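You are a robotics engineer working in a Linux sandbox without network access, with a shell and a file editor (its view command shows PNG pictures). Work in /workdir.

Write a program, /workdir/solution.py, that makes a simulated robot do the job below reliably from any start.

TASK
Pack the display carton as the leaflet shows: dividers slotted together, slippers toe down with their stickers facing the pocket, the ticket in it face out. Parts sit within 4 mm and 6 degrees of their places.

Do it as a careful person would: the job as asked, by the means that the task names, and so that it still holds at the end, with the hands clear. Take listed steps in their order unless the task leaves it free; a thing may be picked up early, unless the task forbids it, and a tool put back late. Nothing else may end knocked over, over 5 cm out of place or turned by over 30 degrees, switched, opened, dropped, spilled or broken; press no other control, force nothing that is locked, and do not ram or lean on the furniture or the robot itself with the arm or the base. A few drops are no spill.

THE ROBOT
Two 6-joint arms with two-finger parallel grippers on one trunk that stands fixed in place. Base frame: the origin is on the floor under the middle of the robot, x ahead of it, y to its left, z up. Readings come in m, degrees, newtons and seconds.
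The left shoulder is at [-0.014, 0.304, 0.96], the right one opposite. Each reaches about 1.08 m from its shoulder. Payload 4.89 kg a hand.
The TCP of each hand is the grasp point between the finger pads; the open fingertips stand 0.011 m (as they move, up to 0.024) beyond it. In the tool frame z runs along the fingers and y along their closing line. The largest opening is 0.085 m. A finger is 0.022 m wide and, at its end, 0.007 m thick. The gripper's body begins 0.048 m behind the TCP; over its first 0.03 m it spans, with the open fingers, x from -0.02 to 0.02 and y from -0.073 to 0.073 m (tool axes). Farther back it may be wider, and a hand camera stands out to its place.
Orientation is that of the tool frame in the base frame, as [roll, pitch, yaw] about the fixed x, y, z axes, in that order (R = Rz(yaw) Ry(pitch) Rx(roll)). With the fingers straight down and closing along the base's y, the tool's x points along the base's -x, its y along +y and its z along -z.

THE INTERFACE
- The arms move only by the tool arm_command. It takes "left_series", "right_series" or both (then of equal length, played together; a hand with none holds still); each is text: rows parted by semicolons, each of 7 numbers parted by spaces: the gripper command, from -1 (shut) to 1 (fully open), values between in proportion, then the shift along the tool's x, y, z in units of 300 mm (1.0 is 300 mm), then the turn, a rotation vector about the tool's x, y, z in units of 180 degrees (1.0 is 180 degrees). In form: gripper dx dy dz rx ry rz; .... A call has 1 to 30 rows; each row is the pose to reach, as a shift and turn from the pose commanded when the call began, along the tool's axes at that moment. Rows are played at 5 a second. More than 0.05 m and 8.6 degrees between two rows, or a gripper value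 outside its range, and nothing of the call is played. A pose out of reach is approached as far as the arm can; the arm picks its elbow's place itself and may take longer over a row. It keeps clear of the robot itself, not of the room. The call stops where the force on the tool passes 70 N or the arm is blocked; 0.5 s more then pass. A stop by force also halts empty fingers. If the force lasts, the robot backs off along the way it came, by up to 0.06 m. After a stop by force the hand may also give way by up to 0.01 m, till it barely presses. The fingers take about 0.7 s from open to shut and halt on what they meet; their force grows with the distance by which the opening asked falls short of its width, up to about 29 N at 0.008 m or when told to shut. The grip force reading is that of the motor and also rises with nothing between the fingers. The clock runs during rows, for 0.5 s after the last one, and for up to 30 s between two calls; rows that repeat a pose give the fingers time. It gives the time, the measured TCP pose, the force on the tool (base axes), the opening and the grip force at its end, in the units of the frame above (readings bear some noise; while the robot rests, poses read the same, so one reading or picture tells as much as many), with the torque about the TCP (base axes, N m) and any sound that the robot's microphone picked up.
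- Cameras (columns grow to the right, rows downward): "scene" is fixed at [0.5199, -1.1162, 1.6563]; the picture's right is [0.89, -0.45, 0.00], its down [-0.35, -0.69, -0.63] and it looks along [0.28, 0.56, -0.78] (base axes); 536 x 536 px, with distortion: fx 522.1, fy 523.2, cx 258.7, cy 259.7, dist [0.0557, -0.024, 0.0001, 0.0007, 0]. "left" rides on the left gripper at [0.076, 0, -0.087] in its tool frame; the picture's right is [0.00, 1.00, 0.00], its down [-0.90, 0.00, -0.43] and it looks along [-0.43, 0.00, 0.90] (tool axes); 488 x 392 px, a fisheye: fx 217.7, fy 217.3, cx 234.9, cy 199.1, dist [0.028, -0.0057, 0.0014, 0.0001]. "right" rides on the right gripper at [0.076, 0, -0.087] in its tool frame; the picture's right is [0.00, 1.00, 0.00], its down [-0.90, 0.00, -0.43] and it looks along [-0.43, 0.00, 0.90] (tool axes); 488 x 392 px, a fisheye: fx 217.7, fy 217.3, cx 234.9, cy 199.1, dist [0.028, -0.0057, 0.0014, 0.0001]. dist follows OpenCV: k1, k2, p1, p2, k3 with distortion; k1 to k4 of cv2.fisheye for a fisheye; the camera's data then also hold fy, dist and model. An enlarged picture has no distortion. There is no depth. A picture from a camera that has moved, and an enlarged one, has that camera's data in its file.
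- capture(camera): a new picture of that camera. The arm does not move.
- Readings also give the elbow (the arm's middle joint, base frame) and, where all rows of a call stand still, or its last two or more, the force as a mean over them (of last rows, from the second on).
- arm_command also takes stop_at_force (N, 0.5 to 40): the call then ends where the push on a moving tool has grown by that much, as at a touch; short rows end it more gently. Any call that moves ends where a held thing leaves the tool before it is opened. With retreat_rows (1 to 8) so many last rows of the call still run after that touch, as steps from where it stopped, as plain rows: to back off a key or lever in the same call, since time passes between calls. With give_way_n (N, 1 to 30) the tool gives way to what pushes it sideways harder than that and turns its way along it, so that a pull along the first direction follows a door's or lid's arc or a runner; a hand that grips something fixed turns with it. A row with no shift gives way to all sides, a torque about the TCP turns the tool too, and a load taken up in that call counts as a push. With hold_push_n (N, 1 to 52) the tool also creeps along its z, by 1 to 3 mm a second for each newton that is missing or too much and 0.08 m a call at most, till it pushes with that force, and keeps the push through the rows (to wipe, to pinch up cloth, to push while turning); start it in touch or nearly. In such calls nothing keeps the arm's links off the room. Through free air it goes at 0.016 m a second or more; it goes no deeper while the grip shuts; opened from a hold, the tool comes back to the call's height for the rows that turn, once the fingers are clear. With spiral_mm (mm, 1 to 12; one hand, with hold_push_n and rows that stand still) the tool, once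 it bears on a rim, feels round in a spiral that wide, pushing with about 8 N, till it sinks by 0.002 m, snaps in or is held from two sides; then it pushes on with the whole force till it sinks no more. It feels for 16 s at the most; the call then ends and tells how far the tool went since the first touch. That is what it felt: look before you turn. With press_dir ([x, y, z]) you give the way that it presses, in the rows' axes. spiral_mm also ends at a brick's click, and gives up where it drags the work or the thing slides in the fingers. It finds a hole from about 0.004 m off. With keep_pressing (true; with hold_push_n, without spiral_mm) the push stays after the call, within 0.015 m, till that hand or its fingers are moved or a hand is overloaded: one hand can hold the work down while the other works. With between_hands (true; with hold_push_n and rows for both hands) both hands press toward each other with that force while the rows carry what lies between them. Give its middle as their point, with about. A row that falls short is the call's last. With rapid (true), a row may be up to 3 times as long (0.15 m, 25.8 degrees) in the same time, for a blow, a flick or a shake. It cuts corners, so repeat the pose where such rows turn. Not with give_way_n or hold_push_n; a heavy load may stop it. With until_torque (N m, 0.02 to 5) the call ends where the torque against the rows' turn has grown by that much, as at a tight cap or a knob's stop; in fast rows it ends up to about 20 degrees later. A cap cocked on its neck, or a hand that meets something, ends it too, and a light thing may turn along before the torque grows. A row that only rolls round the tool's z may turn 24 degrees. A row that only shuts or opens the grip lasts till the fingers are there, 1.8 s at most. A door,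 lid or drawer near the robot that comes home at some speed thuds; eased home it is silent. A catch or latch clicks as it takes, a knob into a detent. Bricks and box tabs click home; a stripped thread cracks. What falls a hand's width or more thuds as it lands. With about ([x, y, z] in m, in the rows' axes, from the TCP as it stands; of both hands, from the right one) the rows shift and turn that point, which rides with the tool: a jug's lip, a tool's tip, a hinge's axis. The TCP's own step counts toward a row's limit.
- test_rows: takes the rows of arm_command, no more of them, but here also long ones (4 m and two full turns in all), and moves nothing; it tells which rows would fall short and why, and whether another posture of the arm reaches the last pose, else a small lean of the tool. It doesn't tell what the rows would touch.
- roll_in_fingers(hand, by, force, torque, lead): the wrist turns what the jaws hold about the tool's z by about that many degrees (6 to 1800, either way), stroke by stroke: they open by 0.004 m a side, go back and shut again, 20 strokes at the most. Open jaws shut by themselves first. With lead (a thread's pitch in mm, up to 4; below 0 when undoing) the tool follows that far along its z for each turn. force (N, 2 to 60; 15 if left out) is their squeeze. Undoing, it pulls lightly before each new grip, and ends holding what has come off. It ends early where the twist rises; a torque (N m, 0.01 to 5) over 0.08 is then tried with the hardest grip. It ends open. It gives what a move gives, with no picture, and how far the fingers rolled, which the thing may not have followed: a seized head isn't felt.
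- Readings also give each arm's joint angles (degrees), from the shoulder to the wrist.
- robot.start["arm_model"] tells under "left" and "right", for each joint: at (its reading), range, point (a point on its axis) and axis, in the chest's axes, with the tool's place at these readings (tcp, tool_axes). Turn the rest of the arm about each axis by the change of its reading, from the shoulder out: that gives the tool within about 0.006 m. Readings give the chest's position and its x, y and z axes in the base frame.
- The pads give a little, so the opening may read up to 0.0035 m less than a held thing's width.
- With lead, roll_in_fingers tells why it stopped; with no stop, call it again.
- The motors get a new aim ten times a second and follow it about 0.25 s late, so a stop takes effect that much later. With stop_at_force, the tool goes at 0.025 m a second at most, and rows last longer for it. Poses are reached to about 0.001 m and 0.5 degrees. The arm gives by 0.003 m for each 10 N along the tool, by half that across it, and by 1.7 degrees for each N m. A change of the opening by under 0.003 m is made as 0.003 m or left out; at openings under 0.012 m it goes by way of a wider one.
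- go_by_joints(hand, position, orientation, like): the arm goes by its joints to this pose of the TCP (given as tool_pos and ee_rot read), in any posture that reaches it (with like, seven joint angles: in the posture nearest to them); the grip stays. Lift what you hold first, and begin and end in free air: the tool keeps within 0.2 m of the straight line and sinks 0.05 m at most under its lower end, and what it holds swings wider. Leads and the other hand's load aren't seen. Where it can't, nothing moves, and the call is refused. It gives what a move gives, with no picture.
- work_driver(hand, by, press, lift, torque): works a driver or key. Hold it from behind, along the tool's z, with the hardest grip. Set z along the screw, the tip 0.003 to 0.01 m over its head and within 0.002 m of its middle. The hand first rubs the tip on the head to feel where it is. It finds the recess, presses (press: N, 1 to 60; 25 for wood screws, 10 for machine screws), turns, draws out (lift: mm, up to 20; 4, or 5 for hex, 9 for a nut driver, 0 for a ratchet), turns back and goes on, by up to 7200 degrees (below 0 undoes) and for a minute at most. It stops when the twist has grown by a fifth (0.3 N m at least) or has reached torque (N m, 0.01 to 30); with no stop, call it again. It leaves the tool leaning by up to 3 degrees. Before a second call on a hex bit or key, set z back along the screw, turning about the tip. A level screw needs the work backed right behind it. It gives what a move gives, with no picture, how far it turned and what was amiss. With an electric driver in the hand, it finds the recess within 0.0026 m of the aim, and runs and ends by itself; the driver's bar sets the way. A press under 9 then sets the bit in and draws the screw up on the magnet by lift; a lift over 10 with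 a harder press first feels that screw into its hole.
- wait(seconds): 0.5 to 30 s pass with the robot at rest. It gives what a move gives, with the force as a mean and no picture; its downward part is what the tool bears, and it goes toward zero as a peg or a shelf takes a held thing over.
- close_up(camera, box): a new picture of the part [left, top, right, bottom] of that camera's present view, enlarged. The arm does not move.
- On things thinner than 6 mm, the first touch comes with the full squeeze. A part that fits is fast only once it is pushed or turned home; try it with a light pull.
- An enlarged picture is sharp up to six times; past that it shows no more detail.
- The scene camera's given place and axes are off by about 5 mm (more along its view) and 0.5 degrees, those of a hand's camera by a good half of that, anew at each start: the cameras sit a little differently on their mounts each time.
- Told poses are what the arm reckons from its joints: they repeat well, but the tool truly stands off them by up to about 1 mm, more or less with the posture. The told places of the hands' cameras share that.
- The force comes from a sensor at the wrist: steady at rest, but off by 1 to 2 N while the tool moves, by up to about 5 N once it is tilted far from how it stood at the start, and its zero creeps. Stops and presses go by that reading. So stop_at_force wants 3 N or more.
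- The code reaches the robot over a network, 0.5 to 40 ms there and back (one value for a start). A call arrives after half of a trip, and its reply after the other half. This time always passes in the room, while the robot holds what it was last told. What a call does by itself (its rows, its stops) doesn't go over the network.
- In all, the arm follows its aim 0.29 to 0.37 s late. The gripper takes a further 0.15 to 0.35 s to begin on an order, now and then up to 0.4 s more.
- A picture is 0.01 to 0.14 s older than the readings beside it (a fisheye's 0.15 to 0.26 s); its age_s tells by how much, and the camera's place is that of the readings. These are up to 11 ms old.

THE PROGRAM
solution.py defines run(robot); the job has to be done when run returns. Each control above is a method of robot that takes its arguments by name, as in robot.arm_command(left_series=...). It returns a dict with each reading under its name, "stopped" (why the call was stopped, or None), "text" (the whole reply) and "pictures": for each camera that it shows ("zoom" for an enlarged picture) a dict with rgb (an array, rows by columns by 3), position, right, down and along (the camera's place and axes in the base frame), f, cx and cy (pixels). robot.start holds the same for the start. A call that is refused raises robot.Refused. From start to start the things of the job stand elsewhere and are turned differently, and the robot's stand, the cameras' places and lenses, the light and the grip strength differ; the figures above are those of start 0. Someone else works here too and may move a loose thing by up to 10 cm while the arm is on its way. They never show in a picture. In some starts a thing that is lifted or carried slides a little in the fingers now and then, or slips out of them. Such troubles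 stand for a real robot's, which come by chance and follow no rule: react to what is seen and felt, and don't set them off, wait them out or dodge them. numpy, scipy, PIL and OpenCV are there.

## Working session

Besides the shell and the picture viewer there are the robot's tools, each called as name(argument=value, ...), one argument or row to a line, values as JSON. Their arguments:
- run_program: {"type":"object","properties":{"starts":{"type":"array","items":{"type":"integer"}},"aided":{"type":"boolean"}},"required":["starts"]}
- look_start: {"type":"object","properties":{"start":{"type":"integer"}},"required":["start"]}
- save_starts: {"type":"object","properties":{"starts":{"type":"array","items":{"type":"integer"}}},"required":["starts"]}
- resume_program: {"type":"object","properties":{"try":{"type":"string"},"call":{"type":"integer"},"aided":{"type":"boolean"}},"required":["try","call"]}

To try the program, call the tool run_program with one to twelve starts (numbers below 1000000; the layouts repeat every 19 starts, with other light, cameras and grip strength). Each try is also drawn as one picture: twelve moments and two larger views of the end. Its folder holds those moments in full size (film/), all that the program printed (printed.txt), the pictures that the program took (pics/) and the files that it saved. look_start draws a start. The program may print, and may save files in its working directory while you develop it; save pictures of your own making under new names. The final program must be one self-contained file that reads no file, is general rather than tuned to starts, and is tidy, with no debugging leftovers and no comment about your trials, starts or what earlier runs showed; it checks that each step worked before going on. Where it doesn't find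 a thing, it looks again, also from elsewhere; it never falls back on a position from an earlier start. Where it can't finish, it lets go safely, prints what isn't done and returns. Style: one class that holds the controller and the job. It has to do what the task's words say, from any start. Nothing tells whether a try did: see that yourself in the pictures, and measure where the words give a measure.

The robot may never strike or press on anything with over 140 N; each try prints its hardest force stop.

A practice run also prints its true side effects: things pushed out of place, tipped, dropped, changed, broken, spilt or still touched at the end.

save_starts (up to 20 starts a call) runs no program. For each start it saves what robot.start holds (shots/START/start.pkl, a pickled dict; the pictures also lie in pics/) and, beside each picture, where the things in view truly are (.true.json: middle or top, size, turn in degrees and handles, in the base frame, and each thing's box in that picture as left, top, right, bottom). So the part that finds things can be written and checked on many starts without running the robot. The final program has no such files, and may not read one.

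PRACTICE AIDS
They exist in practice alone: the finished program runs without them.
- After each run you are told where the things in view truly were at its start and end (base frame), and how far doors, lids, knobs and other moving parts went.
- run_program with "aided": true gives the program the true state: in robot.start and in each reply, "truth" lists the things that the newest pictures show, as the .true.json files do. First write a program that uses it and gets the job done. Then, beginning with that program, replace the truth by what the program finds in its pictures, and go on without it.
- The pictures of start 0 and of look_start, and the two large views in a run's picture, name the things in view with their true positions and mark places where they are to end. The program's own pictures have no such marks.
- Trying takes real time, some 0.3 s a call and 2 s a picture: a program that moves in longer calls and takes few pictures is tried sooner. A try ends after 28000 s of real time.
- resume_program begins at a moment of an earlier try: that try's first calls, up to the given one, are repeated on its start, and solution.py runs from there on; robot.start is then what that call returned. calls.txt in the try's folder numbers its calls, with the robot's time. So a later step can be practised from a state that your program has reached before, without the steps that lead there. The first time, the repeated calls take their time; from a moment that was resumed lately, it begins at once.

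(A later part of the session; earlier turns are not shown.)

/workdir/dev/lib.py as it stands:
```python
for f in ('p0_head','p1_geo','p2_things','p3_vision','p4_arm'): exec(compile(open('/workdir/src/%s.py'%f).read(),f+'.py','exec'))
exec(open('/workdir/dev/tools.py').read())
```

run_program(
  starts=[61,66,67,68,69,70,71,72,73,74],
  aided=true,
)

```text
start 61: the program ran to its end; ended at 645 s after 327 calls; force stops 0; side effects: none; picture: runs/046_start61/film.png
truly, at the start (base frame, m): display carton middle [0.885, -0.406, 0.782], turned -70.0 degrees; long divider middle [0.738, -0.42, 0.786], turned -90.0 degrees; size ticket middle [0.648, -0.497, 0.789], turned -90.0 degrees; short divider middle [0.693, -0.343, 0.786], turned -90.0 degrees; short divider middle [0.693, -0.497, 0.786], turned -90.0 degrees; short divider middle [0.648, -0.343, 0.786], turned -90.0 degrees; left yellow toddler slipper middle [0.898, -0.059, 0.766], turned -104.0 degrees; right yellow toddler slipper middle [0.715, -0.665, 0.766], turned -97.0 degrees; left pink toddler slipper middle [0.712, -0.781, 0.766], turned -98.0 degrees; right pink toddler slipper middle [0.903, -0.181, 0.766], turned -102.0 degrees; left blue toddler slipper middle [0.908, -0.623, 0.766], turned -94.0 degrees; right blue toddler slipper middle [0.707, -0.196, 0.766], turned -87.0 degrees; left green toddler slipper middle [0.725, -0.064, 0.766], turned 88.0 degrees; right green toddler slipper middle [0.928, -0.758, 0.766], turned 86.0 degrees; hinge pin middle [0.679, 0.16, 0.757], turned -90.0 degrees; cartridge fuse middle [0.675, 0.234, 0.759], turned -90.0 degrees
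truly, at the end (base frame, m): display carton middle [0.886, -0.405, 0.782], turned -70.0 degrees; long divider middle [0.89, -0.404, 0.782], turned -70.0 degrees; size ticket middle [0.827, -0.427, 0.801], turned -70.0 degrees; short divider middle [0.89, -0.404, 0.782], turned 19.0 degrees; short divider middle [0.866, -0.339, 0.782], turned 20.0 degrees; short divider middle [0.914, -0.468, 0.782], turned 19.0 degrees; left yellow toddler slipper middle [0.881, -0.298, 0.82], turned 110.0 degrees; right yellow toddler slipper middle [0.826, -0.315, 0.82], turned 110.0 degrees; left pink toddler slipper middle [0.905, -0.364, 0.82], turned 110.0 degrees; right pink toddler slipper middle [0.849, -0.38, 0.82], turned 110.0 degrees; left blue toddler slipper middle [0.929, -0.428, 0.82], turned 110.0 degrees; right blue toddler slipper middle [0.872, -0.445, 0.82], turned 109.0 degrees; left green toddler slipper middle [0.953, -0.493, 0.82], turned 111.0 degrees; right green toddler slipper middle [0.897, -0.51, 0.82], turned 110.0 degrees; insulating bar middle [0.74, 0.49, 0.765], turned -90.0 degrees
the leaflet is not found
The carton is packed.

start 66: the program ran to its end; ended at 627 s after 319 calls; force stops 0; side effects: none; picture: runs/046_start66/film.png
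truly, at the start (base frame, m): display carton middle [0.878, -0.474, 0.782], turned -83.0 degrees; long divider middle [0.738, -0.47, 0.786], turned -90.0 degrees; size ticket middle [0.648, -0.547, 0.789], turned -90.0 degrees; short divider middle [0.693, -0.393, 0.786], turned -90.0 degrees; short divider middle [0.693, -0.547, 0.786], turned -90.0 degrees; short divider middle [0.648, -0.393, 0.786], turned -90.0 degrees; left yellow toddler slipper middle [0.969, -0.103, 0.766], turned -34.0 degrees; right yellow toddler slipper middle [0.722, -0.702, 0.766], turned -97.0 degrees; left pink toddler slipper middle [0.73, -0.834, 0.766], turned -86.0 degrees; right pink toddler slipper middle [0.884, -0.249, 0.766], turned 89.0 degrees; left blue toddler slipper middle [0.911, -0.689, 0.766], turned -92.0 degrees; right blue toddler slipper middle [0.693, -0.197, 0.766], turned -68.0 degrees; left green toddler slipper middle [0.746, -0.069, 0.766], turned 69.0 degrees; right green toddler slipper middle [0.967, -0.826, 0.766], turned -141.0 degrees; hinge pin middle [0.68, 0.11, 0.757], turned -90.0 degrees; cartridge fuse middle [0.675, 0.184, 0.759], turned -90.0 degrees
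truly, at the end (base frame, m): display carton middle [0.879, -0.474, 0.782], turned -83.0 degrees; long divider middle [0.883, -0.474, 0.782], turned -83.0 degrees; size ticket middle [0.817, -0.483, 0.801], turned -83.0 degrees; short divider middle [0.882, -0.473, 0.782], turned 7.0 degrees; short divider middle [0.874, -0.404, 0.782], turned 7.0 degrees; short divider middle [0.891, -0.542, 0.782], turned 6.0 degrees; left yellow toddler slipper middle [0.897, -0.367, 0.82], turned 97.0 degrees; right yellow toddler slipper middle [0.84, -0.373, 0.82], turned 96.0 degrees; left pink toddler slipper middle [0.905, -0.435, 0.82], turned 97.0 degrees; right pink toddler slipper middle [0.847, -0.44, 0.82], turned 97.0 degrees; left blue toddler slipper middle [0.915, -0.507, 0.82], turned 97.0 degrees; right blue toddler slipper middle [0.858, -0.509, 0.82], turned 97.0 degrees; left green toddler slipper middle [0.923, -0.574, 0.82], turned 97.0 degrees; right green toddler slipper middle [0.865, -0.579, 0.82], turned 96.0 degrees; insulating bar middle [0.74, 0.44, 0.765], turned -90.0 degrees
The carton is packed.

start 67: the program ran to its end; ended at 711 s after 359 calls; force stops 0; side effects: none; picture: runs/046_start67/film.png
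truly, at the start (base frame, m): display carton middle [0.876, -0.428, 0.782], turned -82.0 degrees; long divider middle [0.738, -0.42, 0.786], turned -90.0 degrees; size ticket middle [0.648, -0.497, 0.789], turned -90.0 degrees; short divider middle [0.693, -0.343, 0.786], turned -90.0 degrees; short divider middle [0.693, -0.497, 0.786], turned -90.0 degrees; short divider middle [0.648, -0.343, 0.786], turned -90.0 degrees; left yellow toddler slipper middle [0.985, -0.04, 0.766], turned -142.0 degrees; right yellow toddler slipper middle [0.684, -0.654, 0.766], turned -84.0 degrees; left pink toddler slipper middle [0.741, -0.789, 0.766], turned -178.0 degrees; right pink toddler slipper middle [0.918, -0.207, 0.766], turned -83.0 degrees; left blue toddler slipper middle [0.896, -0.639, 0.766], turned -88.0 degrees; right blue toddler slipper middle [0.701, -0.209, 0.766], turned -98.0 degrees; left green toddler slipper middle [0.808, -0.069, 0.766], turned 128.0 degrees; right green toddler slipper middle [1.006, -0.782, 0.766], turned -16.0 degrees; hinge pin middle [0.679, 0.16, 0.757], turned -90.0 degrees; cartridge fuse middle [0.675, 0.234, 0.759], turned -90.0 degrees
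truly, at the end (base frame, m): display carton middle [0.877, -0.427, 0.782], turned -82.0 degrees; long divider middle [0.881, -0.426, 0.782], turned -82.0 degrees; size ticket middle [0.816, -0.437, 0.801], turned -82.0 degrees; short divider middle [0.882, -0.425, 0.782], turned 8.0 degrees; short divider middle [0.872, -0.357, 0.782], turned 8.0 degrees; short divider middle [0.892, -0.495, 0.782], turned 8.0 degrees; left yellow toddler slipper middle [0.894, -0.319, 0.82], turned 98.0 degrees; right yellow toddler slipper middle [0.837, -0.326, 0.82], turned 97.0 degrees; left pink toddler slipper middle [0.903, -0.388, 0.82], turned 98.0 degrees; right pink toddler slipper middle [0.847, -0.394, 0.82], turned 98.0 degrees; left blue toddler slipper middle [0.914, -0.458, 0.82], turned 98.0 degrees; right blue toddler slipper middle [0.856, -0.462, 0.82], turned 98.0 degrees; left green toddler slipper middle [0.924, -0.525, 0.82], turned 98.0 degrees; right green toddler slipper middle [0.867, -0.532, 0.82], turned 98.0 degrees; insulating bar middle [0.74, 0.49, 0.765], turned -90.0 degrees
The carton is packed.

start 68: the program ran to its end; ended at 58 s after 31 calls; force stops 0; side effects: none; picture: runs/046_start68/film.png
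truly, at the start (base frame, m): display carton middle [0.949, -0.376, 0.782], turned -94.0 degrees; long divider middle [0.788, -0.42, 0.786], turned -90.0 degrees; size ticket middle [0.698, -0.497, 0.789], turned -90.0 degrees; short divider middle [0.743, -0.343, 0.786], turned -90.0 degrees; short divider middle [0.743, -0.497, 0.786], turned -90.0 degrees; short divider middle [0.698, -0.343, 0.786], turned -90.0 degrees; left yellow toddler slipper middle [0.965, -0.006, 0.766], turned 38.0 degrees; right yellow toddler slipper middle [0.77, -0.648, 0.766], turned -98.0 degrees; left pink toddler slipper middle [0.749, -0.79, 0.766], turned -111.0 degrees; right pink toddler slipper middle [0.933, -0.148, 0.766], turned 76.0 degrees; left blue toddler slipper middle [0.949, -0.602, 0.766], turned -111.0 degrees; right blue toddler slipper middle [0.741, -0.147, 0.766], turned -88.0 degrees; left green toddler slipper middle [0.785, 0.002, 0.766], turned 48.0 degrees; right green toddler slipper middle [0.896, -0.79, 0.766], turned -4.0 degrees; hinge pin middle [0.729, 0.16, 0.757], turned -90.0 degrees; cartridge fuse middle [0.725, 0.234, 0.759], turned -90.0 degrees
truly, at the end (base frame, m): display carton middle [0.949, -0.376, 0.782], turned -94.0 degrees; long divider middle [0.788, -0.42, 0.786], turned -90.0 degrees; size ticket middle [0.698, -0.497, 0.789], turned -90.0 degrees; short divider middle [0.743, -0.343, 0.786], turned -90.0 degrees; short divider middle [0.743, -0.497, 0.786], turned -90.0 degrees; short divider middle [0.698, -0.343, 0.786], turned -90.0 degrees; left yellow toddler slipper middle [0.965, -0.006, 0.766], turned 38.0 degrees; right yellow toddler slipper middle [0.77, -0.648, 0.766], turned -98.0 degrees; left pink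 toddler slipper middle [0.749, -0.79, 0.766], turned -111.0 degrees; right pink toddler slipper middle [0.933, -0.148, 0.766], turned 76.0 degrees; left blue toddler slipper middle [0.949, -0.602, 0.766], turned -111.0 degrees; right blue toddler slipper middle [0.741, -0.147, 0.766], turned -88.0 degrees; left green toddler slipper middle [0.785, 0.002, 0.766], turned 48.0 degrees; right green toddler slipper middle [0.896, -0.79, 0.766], turned -4.0 degrees
the carton is not found
the carton is not found
the carton is not found
Not packed: long divider, short divider 1, short divider 2, short divider 3, left green, left blue, left pink, left yellow, right yellow, right pink, right blue, right green, ticket card

start 69: the program ran to its end; ended at 581 s after 291 calls; force stops 0; side effects: none; picture: runs/046_start69/film.png
truly, at the start (base frame, m): display carton middle [0.913, -0.453, 0.782], turned -88.0 degrees; long divider middle [0.738, -0.47, 0.786], turned -90.0 degrees; size ticket middle [0.648, -0.547, 0.789], turned -90.0 degrees; short divider middle [0.693, -0.393, 0.786], turned -90.0 degrees; short divider middle [0.693, -0.547, 0.786], turned -90.0 degrees; short divider middle [0.648, -0.393, 0.786], turned -90.0 degrees; left yellow toddler slipper middle [0.933, -0.046, 0.766], turned 27.0 degrees; right yellow toddler slipper middle [0.712, -0.698, 0.766], turned -82.0 degrees; left pink toddler slipper middle [0.681, -0.828, 0.766], turned 48.0 degrees; right pink toddler slipper middle [0.898, -0.257, 0.766], turned 88.0 degrees; left blue toddler slipper middle [0.903, -0.678, 0.766], turned -64.0 degrees; right blue toddler slipper middle [0.691, -0.262, 0.766], turned 78.0 degrees; left green toddler slipper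 middle [0.786, -0.116, 0.766], turned -22.0 degrees; right green toddler slipper middle [0.903, -0.865, 0.766], turned -20.0 degrees; hinge pin middle [0.679, 0.11, 0.757], turned -90.0 degrees; cartridge fuse middle [0.675, 0.184, 0.759], turned -90.0 degrees
truly, at the end (base frame, m): display carton middle [0.914, -0.453, 0.782], turned -88.0 degrees; long divider middle [0.918, -0.452, 0.782], turned -88.0 degrees; size ticket middle [0.852, -0.455, 0.801], turned -88.0 degrees; short divider middle [0.918, -0.452, 0.782], turned 2.0 degrees; short divider middle [0.916, -0.383, 0.782], turned 1.0 degrees; short divider middle [0.921, -0.521, 0.782], turned 2.0 degrees; left yellow toddler slipper middle [0.941, -0.35, 0.82], turned 92.0 degrees; right yellow toddler slipper middle [0.885, -0.349, 0.82], turned 92.0 degrees; left pink toddler slipper middle [0.946, -0.417, 0.82], turned 92.0 degrees; right pink toddler slipper middle [0.887, -0.417, 0.82], turned 91.0 degrees; left blue toddler slipper middle [0.948, -0.485, 0.82], turned 92.0 degrees; right blue toddler slipper middle [0.889, -0.485, 0.82], turned 92.0 degrees; left green toddler slipper middle [0.951, -0.557, 0.82], turned 92.0 degrees; right green toddler slipper middle [0.894, -0.555, 0.82], turned 91.0 degrees; insulating bar middle [0.74, 0.44, 0.765], turned -90.0 degrees
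The carton is packed.

start 70: the program ran to its end; ended at 581 s after 290 calls; force stops 0; side effects: none; picture: runs/046_start70/film.png
truly, at the start (base frame, m): display carton middle [0.878, -0.404, 0.782], turned -103.0 degrees; long divider middle [0.738, -0.42, 0.786], turned -90.0 degrees; size ticket middle [0.648, -0.497, 0.789], turned -90.0 degrees; short divider middle [0.693, -0.343, 0.786], turned -90.0 degrees; short divider middle [0.693, -0.497, 0.786], turned -90.0 degrees; short divider middle [0.648, -0.343, 0.786], turned -90.0 degrees; left yellow toddler slipper middle [1.053, -0.093, 0.766], turned 102.0 degrees; right yellow toddler slipper middle [0.696, -0.629, 0.766], turned -87.0 degrees; left pink toddler slipper middle [0.69, -0.738, 0.766], turned -84.0 degrees; right pink toddler slipper middle [0.9, -0.191, 0.766], turned -91.0 degrees; left blue toddler slipper middle [0.886, -0.628, 0.766], turned -99.0 degrees; right blue toddler slipper middle [0.726, -0.188, 0.766], turned -86.0 degrees; left green toddler slipper middle [0.766, -0.102, 0.766], turned 92.0 degrees; right green toddler slipper middle [0.92, -0.762, 0.766], turned -68.0 degrees; hinge pin middle [0.68, 0.16, 0.757], turned -90.0 degrees; cartridge fuse middle [0.675, 0.234, 0.759], turned -90.0 degrees
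truly, at the end (base frame, m): display carton middle [0.878, -0.405, 0.782], turned -103.0 degrees; long divider middle [0.882, -0.406, 0.782], turned -103.0 degrees; size ticket middle [0.817, -0.391, 0.801], turned -104.0 degrees; short divider middle [0.882, -0.406, 0.782], turned -14.0 degrees; short divider middle [0.898, -0.339, 0.782], turned -14.0 degrees; short divider middle [0.866, -0.473, 0.782], turned -14.0 degrees; left yellow toddler slipper middle [0.932, -0.315, 0.819], turned 76.0 degrees; right yellow toddler slipper middle [0.876, -0.297, 0.82], turned 76.0 degrees; left pink toddler slipper middle [0.916, -0.381, 0.819], turned 76.0 degrees; right pink toddler slipper middle [0.861, -0.364, 0.82], turned 76.0 degrees; left blue toddler slipper middle [0.9, -0.448, 0.82], turned 76.0 degrees; right blue toddler slipper middle [0.845, -0.431, 0.82], turned 76.0 degrees; left green toddler slipper middle [0.885, -0.514, 0.82], turned 76.0 degrees; right green toddler slipper middle [0.83, -0.499, 0.82], turned 76.0 degrees; insulating bar middle [0.74, 0.49, 0.765], turned -90.0 degrees
The carton is packed.

start 71: the program ran to its end; ended at 660 s after 329 calls; force stops 0; side effects: none; picture: runs/046_start71/film.png
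truly, at the start (base frame, m): display carton middle [0.883, -0.429, 0.782], turned -83.0 degrees; long divider middle [0.738, -0.42, 0.786], turned -90.0 degrees; size ticket middle [0.648, -0.497, 0.789], turned -90.0 degrees; short divider middle [0.693, -0.343, 0.786], turned -90.0 degrees; short divider middle [0.693, -0.497, 0.786], turned -90.0 degrees; short divider middle [0.648, -0.343, 0.786], turned -90.0 degrees; left yellow toddler slipper middle [0.859, -0.022, 0.766], turned 12.0 degrees; right yellow toddler slipper middle [0.645, -0.654, 0.766], turned -115.0 degrees; left pink toddler slipper middle [0.703, -0.788, 0.766], turned 68.0 degrees; right pink toddler slipper middle [0.883, -0.214, 0.766], turned -86.0 degrees; left blue toddler slipper middle [0.854, -0.644, 0.766], turned -93.0 degrees; right blue toddler slipper middle [0.697, -0.201, 0.766], turned -90.0 degrees; left green toddler slipper middle [0.681, -0.051, 0.766], turned -175.0 degrees; right green toddler slipper middle [0.935, -0.769, 0.766], turned -117.0 degrees; hinge pin middle [0.679, 0.16, 0.757], turned -90.0 degrees; cartridge fuse middle [0.675, 0.234, 0.759], turned -90.0 degrees
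truly, at the end (base frame, m): display carton middle [0.883, -0.431, 0.782], turned -84.0 degrees; long divider middle [0.887, -0.431, 0.782], turned -83.0 degrees; size ticket middle [0.821, -0.439, 0.801], turned -84.0 degrees; short divider middle [0.887, -0.43, 0.782], turned 6.0 degrees; short divider middle [0.879, -0.362, 0.782], turned 6.0 degrees; short divider middle [0.895, -0.499, 0.782], turned 6.0 degrees; left yellow toddler slipper middle [0.903, -0.327, 0.82], turned 97.0 degrees; right yellow toddler slipper middle [0.846, -0.33, 0.82], turned 97.0 degrees; left pink toddler slipper middle [0.911, -0.393, 0.82], turned 96.0 degrees; right pink toddler slipper middle [0.853, -0.397, 0.819], turned 96.0 degrees; left blue toddler slipper middle [0.918, -0.464, 0.82], turned 96.0 degrees; right blue toddler slipper middle [0.86, -0.467, 0.82], turned 98.0 degrees; left green toddler slipper middle [0.927, -0.532, 0.82], turned 97.0 degrees; right green toddler slipper middle [0.868, -0.536, 0.82], turned 96.0 degrees; insulating bar middle [0.74, 0.49, 0.765], turned -90.0 degrees
The carton is packed.

start 72: the program ran to its end; ended at 649 s after 336 calls; force stops 0; side effects: none; picture: runs/046_start72/film.png
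truly, at the start (base frame, m): display carton middle [0.906, -0.431, 0.782], turned -96.0 degrees; long divider middle [0.738, -0.42, 0.786], turned -90.0 degrees; size ticket middle [0.648, -0.497, 0.789], turned -90.0 degrees; short divider middle [0.693, -0.343, 0.786], turned -90.0 degrees; short divider middle [0.693, -0.497, 0.786], turned -90.0 degrees; short divider middle [0.648, -0.343, 0.786], turned -90.0 degrees; left yellow toddler slipper middle [0.905, -0.037, 0.766], turned -90.0 degrees; right yellow toddler slipper middle [0.707, -0.627, 0.766], turned -77.0 degrees; left pink toddler slipper middle [0.669, -0.794, 0.766], turned 62.0 degrees; right pink toddler slipper middle [0.909, -0.212, 0.766], turned -97.0 degrees; left blue toddler slipper middle [0.894, -0.667, 0.766], turned 110.0 degrees; right blue toddler slipper middle [0.694, -0.219, 0.766], turned -86.0 degrees; left green toddler slipper middle [0.719, -0.058, 0.766], turned -110.0 degrees; right green toddler slipper middle [0.886, -0.798, 0.766], turned -102.0 degrees; hinge pin middle [0.679, 0.16, 0.757], turned -90.0 degrees; cartridge fuse middle [0.675, 0.234, 0.759], turned -90.0 degrees
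truly, at the end (base frame, m): display carton middle [0.907, -0.43, 0.782], turned -97.0 degrees; long divider middle [0.91, -0.43, 0.782], turned -97.0 degrees; size ticket middle [0.845, -0.424, 0.801], turned -97.0 degrees; short divider middle [0.911, -0.43, 0.782], turned -7.0 degrees; short divider middle [0.919, -0.362, 0.782], turned -7.0 degrees; short divider middle [0.903, -0.498, 0.782], turned -7.0 degrees; left yellow toddler slipper middle [0.949, -0.331, 0.82], turned 83.0 degrees; right yellow toddler slipper middle [0.893, -0.323, 0.82], turned 83.0 degrees; left pink toddler slipper middle [0.941, -0.399, 0.82], turned 83.0 degrees; right pink toddler slipper middle [0.884, -0.39, 0.819], turned 83.0 degrees; left blue toddler slipper middle [0.935, -0.467, 0.82], turned 83.0 degrees; right blue toddler slipper middle [0.876, -0.46, 0.82], turned 85.0 degrees; left green toddler slipper middle [0.926, -0.538, 0.82], turned 85.0 degrees; right green toddler slipper middle [0.87, -0.528, 0.82], turned 83.0 degrees; insulating bar middle [0.74, 0.49, 0.765], turned -90.0 degrees
The carton is packed.

start 73: the program ran to its end; ended at 549 s after 285 calls; force stops 0; side effects: none; picture: runs/046_start73/film.png
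truly, at the start (base frame, m): display carton middle [0.894, -0.441, 0.782], turned -83.0 degrees; long divider middle [0.738, -0.42, 0.786], turned -90.0 degrees; size ticket middle [0.648, -0.497, 0.789], turned -90.0 degrees; short divider middle [0.693, -0.343, 0.786], turned -90.0 degrees; short divider middle [0.693, -0.497, 0.786], turned -90.0 degrees; short divider middle [0.648, -0.343, 0.786], turned -90.0 degrees; left yellow toddler slipper middle [0.911, 0.032, 0.766], turned -110.0 degrees; right yellow toddler slipper middle [0.696, -0.638, 0.766], turned -87.0 degrees; left pink toddler slipper middle [0.732, -0.779, 0.766], turned 153.0 degrees; right pink toddler slipper middle [0.893, -0.16, 0.766], turned 91.0 degrees; left blue toddler slipper middle [0.911, -0.657, 0.766], turned -83.0 degrees; right blue toddler slipper middle [0.693, -0.184, 0.766], turned -93.0 degrees; left green toddler slipper middle [0.728, -0.052, 0.766], turned -11.0 degrees; right green toddler slipper middle [0.965, -0.774, 0.766], turned -91.0 degrees; hinge pin middle [0.679, 0.16, 0.757], turned -90.0 degrees; cartridge fuse middle [0.675, 0.234, 0.759], turned -90.0 degrees
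truly, at the end (base frame, m): display carton middle [0.895, -0.44, 0.782], turned -83.0 degrees; long divider middle [0.899, -0.44, 0.782], turned -82.0 degrees; size ticket middle [0.833, -0.448, 0.801], turned -83.0 degrees; short divider middle [0.899, -0.439, 0.782], turned 7.0 degrees; short divider middle [0.89, -0.371, 0.782], turned 7.0 degrees; short divider middle [0.908, -0.507, 0.782], turned 7.0 degrees; left yellow toddler slipper middle [0.912, -0.335, 0.82], turned 97.0 degrees; right yellow toddler slipper middle [0.856, -0.339, 0.82], turned 97.0 degrees; left pink toddler slipper middle [0.922, -0.403, 0.82], turned 97.0 degrees; right pink toddler slipper middle [0.866, -0.408, 0.82], turned 98.0 degrees; left blue toddler slipper middle [0.932, -0.471, 0.82], turned 97.0 degrees; right blue toddler slipper middle [0.874, -0.475, 0.82], turned 97.0 degrees; left green toddler slipper middle [0.94, -0.54, 0.82], turned 97.0 degrees; right green toddler slipper middle [0.882, -0.544, 0.82], turned 97.0 degrees; insulating bar middle [0.74, 0.49, 0.765], turned -90.0 degrees
The carton is packed.

start 74: the program ran to its end; ended at 618 s after 309 calls; force stops 0; side effects: none; picture: runs/046_start74/film.png
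truly, at the start (base frame, m): display carton middle [0.863, -0.386, 0.782], turned -98.0 degrees; long divider middle [0.738, -0.37, 0.786], turned -90.0 degrees; size ticket middle [0.648, -0.447, 0.789], turned -90.0 degrees; short divider middle [0.693, -0.293, 0.786], turned -90.0 degrees; short divider middle [0.693, -0.447, 0.786], turned -90.0 degrees; short divider middle [0.648, -0.293, 0.786], turned -90.0 degrees; left yellow toddler slipper middle [1.005, -0.02, 0.766], turned 132.0 degrees; right yellow toddler slipper middle [0.712, -0.61, 0.766], turned -100.0 degrees; left pink toddler slipper middle [0.723, -0.747, 0.766], turned -48.0 degrees; right pink toddler slipper middle [0.901, -0.155, 0.766], turned -91.0 degrees; left blue toddler slipper middle [0.904, -0.598, 0.766], turned -91.0 degrees; right blue toddler slipper middle [0.693, -0.166, 0.766], turned -97.0 degrees; left green toddler slipper middle [0.745, 0.035, 0.766], turned 158.0 degrees; right green toddler slipper middle [0.982, -0.72, 0.766], turned -50.0 degrees; hinge pin middle [0.68, 0.21, 0.757], turned -90.0 degrees; cartridge fuse middle [0.675, 0.284, 0.759], turned -90.0 degrees
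truly, at the end (base frame, m): display carton middle [0.864, -0.388, 0.782], turned -98.0 degrees; long divider middle [0.869, -0.389, 0.782], turned -98.0 degrees; size ticket middle [0.803, -0.38, 0.801], turned -98.0 degrees; short divider middle [0.869, -0.388, 0.782], turned -8.0 degrees; short divider middle [0.878, -0.32, 0.782], turned -8.0 degrees; short divider middle [0.859, -0.457, 0.782], turned -8.0 degrees; left yellow toddler slipper middle [0.911, -0.29, 0.82], turned 82.0 degrees; right yellow toddler slipper middle [0.853, -0.28, 0.82], turned 82.0 degrees; left pink toddler slipper middle [0.901, -0.358, 0.82], turned 82.0 degrees; right pink toddler slipper middle [0.843, -0.348, 0.82], turned 82.0 degrees; left blue toddler slipper middle [0.891, -0.428, 0.82], turned 82.0 degrees; right blue toddler slipper middle [0.836, -0.417, 0.82], turned 82.0 degrees; left green toddler slipper middle [0.881, -0.497, 0.82], turned 82.0 degrees; right green toddler slipper middle [0.825, -0.486, 0.82], turned 82.0 degrees; insulating bar middle [0.74, 0.54, 0.765], turned -90.0 degrees
The carton is packed.
```

```bash
cd /workdir; python3 dev/sum.py 046 | cut -c1-130 | grep -v median; python3 dev/fin.py 045 046 | sed -E 's/ +/ /g' | tail -n +9
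```

```text
== 046_start61 640 c326 empty_hand
   c19 set_up the leaflet is not found
   c104 lay_down Lg the held thing left the tool
== 046_start66 622 c318 empty_hand
   c65 put_in Sd it did not come up
   c112 lay_down Lg the held thing left the tool
   c148 relay_slipper Lb it did not come up
== 046_start67 704 c358 empty_hand
   c269 approach_slipper Rg it is not where it was
   c281 Lb [ 3.1 -1.1 0. 0. 0. -0.3] q 0.86 f246
   c313 Lg [ 2.4 -1.7 0. 0.2 -1.2 0.3] q 0.99 f290
== 046_start68 54 c30 empty_hand
   c10 find_carton the carton is not found
   c20 find_carton the carton is not found
== 046_start69 576 c290 empty_hand
== 046_start70 577 c289 empty_hand
   c253 Lg [ 3. -1.1 0. -0.3 0. 2.3] q 0.94 f236
== 046_start71 655 c328 empty_hand
   c79 put_in Lg it did not come up
   c197 close_on Rp the fingers did not get hold of it
   c237 Rp [-3.4 -0.9 0.2 -0.2 0.6 -1.7] q 0.77 f277
   c292 Lg [ 2.7 -1.4 0. 0. 0. -0.3] q 0.93 f314
== 046_start72 643 c335 empty_hand
   c128 Lb [ 1.3 -1. -0.1 -0.4 -3.7 1.1] q 0.97 f202
   c132 Lb [ 1.4 -1.1 -0. -0.3 -3.6 1.3] q 0.97 f205
   c144 Lb [ 1.4 -0.3 -0. -0.6 -3.5 1. ] q 0.96 f207
   c148 Lb [ 1.6 -0.5 -0. -0.6 -3.5 1.2] q 0.97 f210
   c300 Ly [ 3.1 -2.2 0. 0.4 0.3 0.1] q 0.86 f273
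== 046_start73 545 c284 empty_hand
== 046_start74 614 c308 empty_hand
   c292 Rb [-1.6 -3. 4.4 -1.6 2.1 -0. ] q 0.79 f299
first placements 72 mean [ 1.6 -0.5  0.  -0.1 -1.9 -0.1] sd [0.5 0.6 0.  0.3 0.6 1.1] x [0.4 1.1 1.3 1.6 1.9 2.  3.4]
045_start65 lg true [ 1.9 -3.4 0.5] seen [ 2.2 -1.6 0. -0.6 -1.3 0.3]
046_start66 rp true [-3. -2.4 0.5] seen [-2. -0.9 -0. 0.3 0.5 1.5]
046_start70 ly true [ 3.5 -0.9 -0.5] seen [ 3. -0.3 -0. -0.2 1. -0.8]
046_start72 rp true [-2.2 -2.5 -0.5] seen [-2.2 -1.5 -0. -0. -0.1 0.1]
[2.1 2.6 3. 3.3 3.8 3.9] 80
```

```bash
cd /workdir && ls && ls runs | tail -20 && wc -l src/*
```

```text
build.sh
dev
pics
runs
shots
solution.py
src
start0
043_start43
044_start43
044_start55
044_start56
044_start57
044_start58
044_start59
044_start60
044_start65
045_start65
046_start61
046_start66
046_start67
046_start68
046_start69
046_start70
046_start71
046_start72
046_start73
046_start74
    8 src/p0_head.py
   89 src/p1_geo.py
  180 src/p2_things.py
  369 src/p3_vision.py
  201 src/p4_arm.py
  947 src/p5_control.py
 1794 total
```

```bash
cd /workdir && cat runs/046_start68/out.txt | head -60; cat runs/046_start68/printed.txt | head -30; cat dev/debug.py; cat dev/off.py
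```

```text
    0 c0 set_up
    4 c2   fit 0 best_match q 0.77 [ 5.6 -8.1 -0.1  0.   0.  -2.2] cam [ 0.  -0.3  0.   0.   0.   0. ] [0]
    4 c2   fit 1 best_match q 0.78 [-9.1 -1.5 -0.   0.   0.   1.8] cam [0.1 0.  0.  0.  0.  0. ] [0]
    4 c2   fit 2 best_match q 0.46 [10.8  6.4 -0.   0.   0.   2.4] cam [-0.1 -0.1  0.   0.   0.   0. ] [0]
    4 c2   fit 3 best_match q 0.57 [ 0.9  1.   0.   0.   0.  -2.6] cam [-0.  0.  0.  0.  0.  0.] [0]
    4 c2   fit 4 best_match q 0.52 [ 3.5 -5.9 -0.   0.   0.   1.8] cam [ 0.  -0.1  0.   0.   0.   0. ] [0]
    4 c2   fit 5 best_match q 0.54 [ 7.5 -0.2 -0.   0.   0.   0.9] cam [-0. -0.  0.  0.  0.  0.] [0]
    4 c2   fit 6 best_match q 0.51 [-3.7 -8.2 -0.2  0.   0.  -1.3] cam [ 0.1 -0.3  0.   0.   0.   0. ] [0]
    4 c2   fit 7 best_match q 0.51 [-0.7 -4.4 -0.   0.   0.   5.7] cam [ 0.  -0.1  0.   0.   0.   0. ] [0]
    4 c2   fit 8 best_match q 0.51 [-1.7  0.5  0.1  0.   0.  -1. ] cam [0.  0.2 0.  0.  0.  0. ] [0]
    4 c2   fit 9 best_match q 0.43 [ 5.9  4.3 -0.   0.   0.   8.8] cam [-0.1 -0.   0.   0.   0.   0. ] [0]
    4 c2   fit 10 best_match q 0.45 [-11.9  -3.7   0.    0.    0.    6. ] cam [0.1 0.1 0.  0.  0.  0. ] [0]
    4 c2   fit 11 best_match q 0.52 [-7.6  3.9  0.1  0.   0.  -6.3] cam [0.  0.3 0.  0.  0.  0. ] [0]
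    4 c2   fit 12 best_match q 0.39 [ 3.  -0.3 -0.1  0.   0.  -1.2] cam [-0.  -0.1  0.   0.   0.   0. ] [0]
    4 c2   fit 13 best_match q 0.40 [-8.6  0.4 -0.   0.   0.  -5.8] cam [0. 0. 0. 0. 0. 0.] [0]
    4 c2 survey
   14 c8 find_carton
   14 c8   fit 14 best_match q 0.57 [-1.1  2.8 -1.4  0.   0.   3.9] cam [0. 0. 0. 0. 0. 0.] [1, 2, 3]
   14 c8   fit 15 best_match q 0.56 [13.6  4.7 -1.4  0.   0.   4. ] cam [0. 0. 0. 0. 0. 0.] [1, 2, 3]
   14 c8   fit 16 best_match q 0.34 [ 9.3 -1.4 -0.7  0.   0.   3.2] cam [0. 0. 0. 0. 0. 0.] [1, 2, 3]
   14 c8   fit 17 best_match q 0.38 [-2.1  0.3 -0.5  0.   0.  -2. ] cam [0. 0. 0. 0. 0. 0.] [1, 2, 3]
   14 c8   fit 18 best_match q 0.59 [  1.7   7.1  -1.4   0.    0.  -11.3] cam [0. 0. 0. 0. 0. 0.] [1, 2, 3]
   14 c8   fit 19 best_match q 0.34 [ 2.4  5.1 -0.1  0.   0.  -4.2] cam [0. 0. 0. 0. 0. 0.] [1, 2, 3]
   14 c8   fit 20 best_match q 0.31 [ 6.6 -5.3 -0.   0.   0.  -0.1] cam [0. 0. 0. 0. 0. 0.] [1, 2, 3]
   14 c8   fit 21 best_match q 0.31 [-0.1 -7.9 -0.4  0.   0.  -4. ] cam [0. 0. 0. 0. 0. 0.] [1, 2, 3]
   14 c8   fit 22 best_match q 0.53 [-1.  17.3 -1.2  0.   0.  10.6] cam [0. 0. 0. 0. 0. 0.] [1, 2, 3]
   14 c8   fit 23 best_match q 0.23 [ 2.4  0.3 -0.4  0.   0.   1.9] cam [0. 0. 0. 0. 0. 0.] [1, 2, 3]
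   14 c8   fit 24 best_match q 0.33 [-5.2  4.3 -0.6  0.   0.   4.2] cam [0. 0. 0. 0. 0. 0.] [1, 2, 3]
   14 c8   fit 25 best_match q 0.22 [-6.2  6.2 -0.5  0.   0.  -1.9] cam [0. 0. 0. 0. 0. 0.] [1, 2, 3]
   14 c8   fit 26 best_match q 0.21 [ 5.9 -6.2 -0.1  0.   0.  -5.5] cam [0. 0. 0. 0. 0. 0.] [1, 2, 3]
   14 c8   fit 27 best_match q 0.21 [-6.1 -6.5 -0.3  0.   0.   4.3] cam [0. 0. 0. 0. 0. 0.] [1, 2, 3]
   21 c10   fit 28 best_match q 0.50 [-5.7  4.4 -0.2  0.   0.  -1.3] cam [0. 0. 0. 0. 0. 0.] [4]
   21 c10 SETBACK in find_carton the carton is not found
   21 c10 set_up
   22 c12   fit 29 best_match q 0.69 [ 5.5 -7.9 -0.1  0.   0.  -2.2] cam [ 0.  -0.3  0.   0.   0.   0. ] [5]
   22 c12   fit 30 best_match q 0.72 [-9.2 -1.4 -0.   0.   0.   1.8] cam [0.1 0.  0.  0.  0.  0. ] [5]
   22 c12   fit 31 best_match q 0.45 [11.3  5.6 -0.   0.   0.   2.4] cam [-0.1 -0.1  0.   0.   0.   0. ] [5]
   22 c12   fit 32 best_match q 0.56 [ -7.8 -16.8  -0.    0.    0.   10.3] cam [ 0.2 -0.   0.   0.   0.   0. ] [5]
   22 c12   fit 33 best_match q 0.49 [ 4.7 -2.  -0.   0.   0.   0.4] cam [-0.  -0.1  0.   0.   0.   0. ] [5]
   22 c12   fit 34 best_match q 0.44 [-2.   1.3  0.1  0.   0.  -0.7] cam [0.  0.2 0.  0.  0.  0. ] [5]
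   22 c12   fit 35 best_match q 0.47 [-1.5 -4.2 -0.   0.   0.   6.2] cam [ 0.  -0.1  0.   0.   0.   0. ] [5]
   22 c12   fit 36 best_match q 0.41 [ 1.4 12.7  0.2  0.   0.  -2.4] cam [-0.1  0.3  0.   0.   0.   0. ] [5]
   22 c12   fit 37 best_match q 0.42 [ 2.7 -5.6 -0.1  0.   0.   2.1] cam [ 0.  -0.1  0.   0.   0.   0. ] [5]
   22 c12   fit 38 best_match q 0.52 [-2.9 -8.3 -0.1  0.   0.  -2.1] cam [ 0.1 -0.2  0.   0.   0.   0. ] [5]
   22 c12   fit 39 best_match q 0.46 [-7.4  5.3  0.1  0.   0.  -6. ] cam [0.  0.2 0.  0.  0.  0. ] [5]
   22 c12   fit 40 best_match q 0.48 [-11.6  -3.8   0.    0.    0.    5.8] cam [0.1 0.1 0.  0.  0.  0. ] [5]
   22 c12   fit 41 best_match q 0.36 [-8.7  0.6 -0.   0.   0.  -5.7] cam [0. 0. 0. 0. 0. 0.] [5]
   22 c12   fit 42 best_match q 0.37 [ 3.6 -1.7 -0.1  0.   0.  -1.4] cam [-0.  -0.1  0.   0.   0.   0. ] [5]
   22 c12 survey
   32 c18 find_carton
   32 c18   fit 43 best_match q 0.59 [-0.  -1.8 -1.5  0.   0.   3.8] cam [0. 0. 0. 0. 0. 0.] [6, 7, 8]
   32 c18   fit 44 best_match q 0.58 [14.7  0.3 -1.3  0.   0.   3.5] cam [0. 0. 0. 0. 0. 0.] [6, 7, 8]
   32 c18   fit 45 best_match q 0.34 [ 3.9 -2.6 -0.6  0.   0.   3.3] cam [0. 0. 0. 0. 0. 0.] [6, 7, 8]
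   32 c18   fit 46 best_match q 0.36 [ 0.3 -7.  -0.4  0.   0.  -3.8] cam [0. 0. 0. 0. 0. 0.] [6, 7, 8]
   32 c18   fit 47 best_match q 0.35 [ 2.8  1.3 -0.4  0.   0.  -1.5] cam [0. 0. 0. 0. 0. 0.] [6, 7, 8]
   32 c18   fit 48 best_match q 0.29 [-5.5 -5.3 -0.   0.   0.   0.1] cam [0. 0. 0. 0. 0. 0.] [6, 7, 8]
   32 c18   fit 49 best_match q 0.36 [ 2.5  8.2 -0.4  0.   0.  -5.4] cam [0. 0. 0. 0. 0. 0.] [6, 7, 8]
   32 c18   fit 50 best_match q 0.59 [  2.7  12.5  -1.4   0.    0.  -11.5] cam [0. 0. 0. 0. 0. 0.] [6, 7, 8]
   32 c18   fit 51 best_match q 0.32 [-3.  -4.8 -0.7  0.   0.  -3.6] cam [0. 0. 0. 0. 0. 0.] [6, 7, 8]
   32 c18   fit 52 best_match q 0.25 [-1.9 -0.  -0.4  0.   0.   2.3] cam [0. 0. 0. 0. 0. 0.] [6, 7, 8]
the carton is not found
the carton is not found
the carton is not found
Not packed: long divider, short divider 1, short divider 2, short divider 3, left green, left blue, left pink, left yellow, right yellow, right pink, right blue, right green, ticket card

# ---- development harness (not part of the final program)
import pickle as _pk, sys as _sys, time as _time, traceback as _tb
np.set_printoptions(precision=1, suppress=True, linewidth=200)
_out=open('out.txt','w'); _pics=[]; _fits=[]; _cur=[None]; _calls=[0]; _truth={}
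def _log(*a): print('%5.0f c%d'%(_cur[0].reading['t'],_calls[0]),*a,file=_out,flush=True)
def _six(D): return np.r_[D[:3,3]*1000,np.degrees(to_vector(D[:3,:3]))]
_fit=fit
def fit(model,T,pictures,spread,reach=0.005,screens=(),*a,**kw):
    r=_fit(model,T,pictures,spread,reach,screens,*a,**kw); f=_sys._getframe(1)
    while f.f_code.co_name in('<genexpr>','first_good','best_first'): f=f.f_back
    name=f.f_code.co_name
    _fits.append(dict(name=name,model=model,T=T,pics=[(p['id'],p['pose']) for p in pictures],args=(spread,reach,screens,*a),kw=kw,result=r))
    _log('  fit',len(_fits)-1,name,'q %.2f'%r[1],_six(inverse(T)@r[0]),'cam',_six(r[2]),[p['id'] for p in pictures])
    return r
class _Link:
    def __init__(s,robot): s.r=robot; s.start=robot.start; s.Refused=robot.Refused
    def __getattr__(s,name):
        def call(**kw):
            _calls[0]+=1; r=getattr(s.r,name)(**kw)
            if name=='close_up': _truth['raw']=r['pictures']['zoom']['rgb']
            if r.get('truth'):
                tool=np.array(r.get('right_tool_pos',_cur[0].reading['right_tool_pos']))
                for t in r['truth']:
                    o=[u for u in _truth.get('now',[]) if u['name']==t['name']]
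                    if o and min(np.linalg.norm(np.subtract(u['centre'],t['centre'])) for u in o)>0.006 and not any(t['name'].split()[0] in (h[0],'size') for h in _cur[0].held if 'left the' not in (r.get('stopped') or '')):
                        _log('MOVED',t['name'],o[0]['centre'],o[0]['yaw'],'->',t['centre'],t['yaw'],t['tilt'],t['foot_top_z'],'tool',tool.round(2).tolist())
                _truth['now']=r['truth']; _truth.setdefault('all',[]).append((_calls[0],name,r['truth']))
            if r.get('stopped'): _log('STOP' if 'as much as' not in r['stopped'] else '  touch',r['stopped'][11:70],r.get('right_force'),r.get('right_opening'))
            if 'sound' in r.get('text','') or 'thud' in r.get('text',''): _log('SOUND',[l for l in r['text'].split('\n') if 'sound' in l or 'thud' in l])
            return r
        return call
def _wrap(name):
    g=getattr(Packer,name)
    def f(s,*a,**k):
        _log(name,*[x for x in a if isinstance(x,(str,tuple,float))]); t=_time.process_time(); n0=len(_fits)
        if name=='pick_up_card': G=a[1]; _log('PINCH at',(apply(G,(0,0,.024))*1000).round(),'dir',G[:3,2].round(2).tolist(),'down %.2f'%(s.loose[a[0]]@G)[2,2],'seat',(apply(inverse(s.rack),a[4][:3,3])*1000).round())
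        try: r=g(s,*a,**k)
        except Exception as e:
            if not hasattr(e,'seen') and not isinstance(e,Setback): _tb.print_exc(file=_out); print('EXC',name,e)
            if not hasattr(e,'seen'): _log('SETBACK in',name,*[x for x in a if isinstance(x,tuple)][:1],e); e.seen=1
            raise
        if name=='sits_well' and max(f['result'][1] for f in _fits[n0:])>0.35:
            k=max(range(n0,len(_fits)),key=lambda k:_fits[k]['result'][1]); P=inverse(s.carton)@_fits[k]['result'][0]; _log('PLACED',a[0],_six(pose(P[:3,3]-PLACES[a[0]][:3,3],P[:3,:3]@PLACES[a[0]][:3,:3].T)),'' if r else 'NOTE bad q %.2f f%d'%(_fits[k]['result'][1],k))
        if name=='match_card':
            T=s.loose.get(a[0]); k=max(range(n0,len(_fits)),key=lambda k:_fits[k]['result'][1] if T is None else -apart(T,_fits[k]['result'][0])[0]); tr=[t for t in _truth.get('now',[]) if t['name'].startswith({'ticket':'size'}.get(a[0][0],a[0][0]))]
            _log('CARD',a[0][0],'f%d q%.2f/%.2f n%d'%(k,_fits[k]['result'][1],face_shown(a[0][0],_fits[k]['result'][0],a[1],grown(_fits[k]['args'][2],.004)),len(_fits)-n0),*(['none'] if T is None else [(apply(inverse(s.rack),T[:3,3])*1000).round(),'up',(T[:3,2]@s.rack[:3,:3]).round(2).tolist(),'err %.1f'%min([np.linalg.norm(T[:3,3]-t['centre'])*1000 for t in tr] or [-1])]))
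        if name=='measure_held' and a[0][0] in CARDS:
            k=max(range(n0,len(_fits)),key=lambda k:_fits[k]['result'][1]); _log('HELD f%d q%.2f w%.1f'%(k,_fits[k]['result'][1],s.opening()*1000),_six(inverse(_fits[n0]['T'])@_fits[k]['result'][0]))
        if name=='close_on': _log('  opening %.1f'%(s.opening()*1000),s.reading['right_grasp_force'],_six(a[2]@s.held[a[0]]))
        if name=='pack_part': _states.append((_calls[0],_pk.dumps({k:v for k,v in s.__dict__.items() if k not in('robot','reading','overview','scene')}|{'scene':{**s.scene,'overexposed':0,'rgb':np.zeros(s.scene['rgb'].shape[:2],bool),'maps':{}}}),[(p['id'],p['pose']) for p in s.overview]))
        if _time.process_time()-t>8: _log('  cpu',name,round(_time.process_time()-t))
        return r
    setattr(Packer,name,f)
_states=[]
for _n,_v in list(vars(Packer).items()):
    if callable(_v) and _n not in 'relay_card seat_for pinch_for view_all_round card_grasp measure_near lift awkwardness carton_seen failed_before askew tool opening arm_boxes lost insist in_carton showing_poses see_again play line grip obstacles room_for picture carton_points packing_grasp __init__ best_match free_spots round_place view face follow_carton travel pack work lower screens way_in still_holding'.split(): _wrap(_n)
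_picture=Packer.picture
def _pic(s,*a,**k):
    p=_picture(s,*a,**k); p['id']=len(_pics)
    _pics.append({**p,'overexposed':0,'rgb':cv2.imencode('.png',_truth['raw'])[1],'gain':s.gains[p['camera']],'maps':{},'truth':_truth.get('now'),'tool':s.tool(),'opening':s.opening(),'tag':_sys._getframe(1).f_code.co_name})
    return p
Packer.picture=_pic
def _restore(p,run,call):
    D=_pk.load(open('/workdir/runs/%s/log.pkl'%run,'rb')); c,state,ov=[s for s in D['states'] if s[0]<=call][-1]
    p.__dict__.update(_pk.loads(state))
    for i,T in ov:
        q=dict(D['pics'][i]); q['id']=len(_pics); _pics.append(dict(q)); raw=cv2.imdecode(q['rgb'],1).astype(np.float32)/255; q.update(rgb=raw*q['gain'],overexposed=ramp(raw,.94,.98),maps={},pose=T); p.overview.append(q)
def _true(p,part):
    tr=_truth['now']; t=[t for t in tr if t['name'].startswith(' '.join(part))]; ds=[u['centre'] for u in tr if 'divider' in u['name']]
    return ((np.array(t[0]['centre'])-np.mean(ds,0)*(1,1,0))@p.carton[:3,:3]-PLACES[part][:3,3]-(0,0,BENCH))*1000 if t else None
def job(p): p.work()
def run(robot):
    p=Packer(_Link(robot)); _cur[0]=p
    try: job(p)
    except Exception: _tb.print_exc(file=_out); print('EXC',_tb.format_exc()[-150:])
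    try:
        for k,v in PLACES.items():
            if k[0] in ('left','right') and 'now' in _truth: d=_true(p,k); print('TRUE',k[0][0].upper()+k[1][0],None if d is None else d.round(1),file=_out)
    except Exception: pass
    _out.close(); _pk.dump(dict(pics=_pics,fits=_fits,states=_states,truth=_truth.get('all'),start={k:v for k,v in robot.start.items()}),open('log.pkl','wb'))
exec(open('/workdir/dev/lib.py').read())
exec(compile(open('/workdir/src/p5_control.py').read(),'p5_control.py','exec'))
class _R: Refused=KeyError
def packer(run,call=10**9):
    D=load(run); r=_R(); r.start=D['start']; p=Packer(r)
    c,state,ov=([s for s in D['states'] if s[0]<=call] or D['states'][:1])[-1]
    p.__dict__.update(pickle.loads(state)); p.overview=[getpic(D,i,T) for i,T in ov]; p.D=D
    return p
def why(p,tool,opening,*without):
    j=joints_for(p.arms['right'],tool)
    if j is None: return 'reach'
    names=['bench','unseen','leaflet','rack','carton',*p.packed,*p.loose]; B=np.vstack([moved_balls(tool,hand_balls(opening)),link_balls(forward(p.arms['right'],j)[1])])
    g=[(clearance(B[:,None],p.obstacles(*[m for m in names if m!=n])),n) for n in names if n not in without]
    c,n=min(g,key=lambda a:a[0].min()); return '%s b%d %.1f'%(n,c.argmin(),c.min()*1000)
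```

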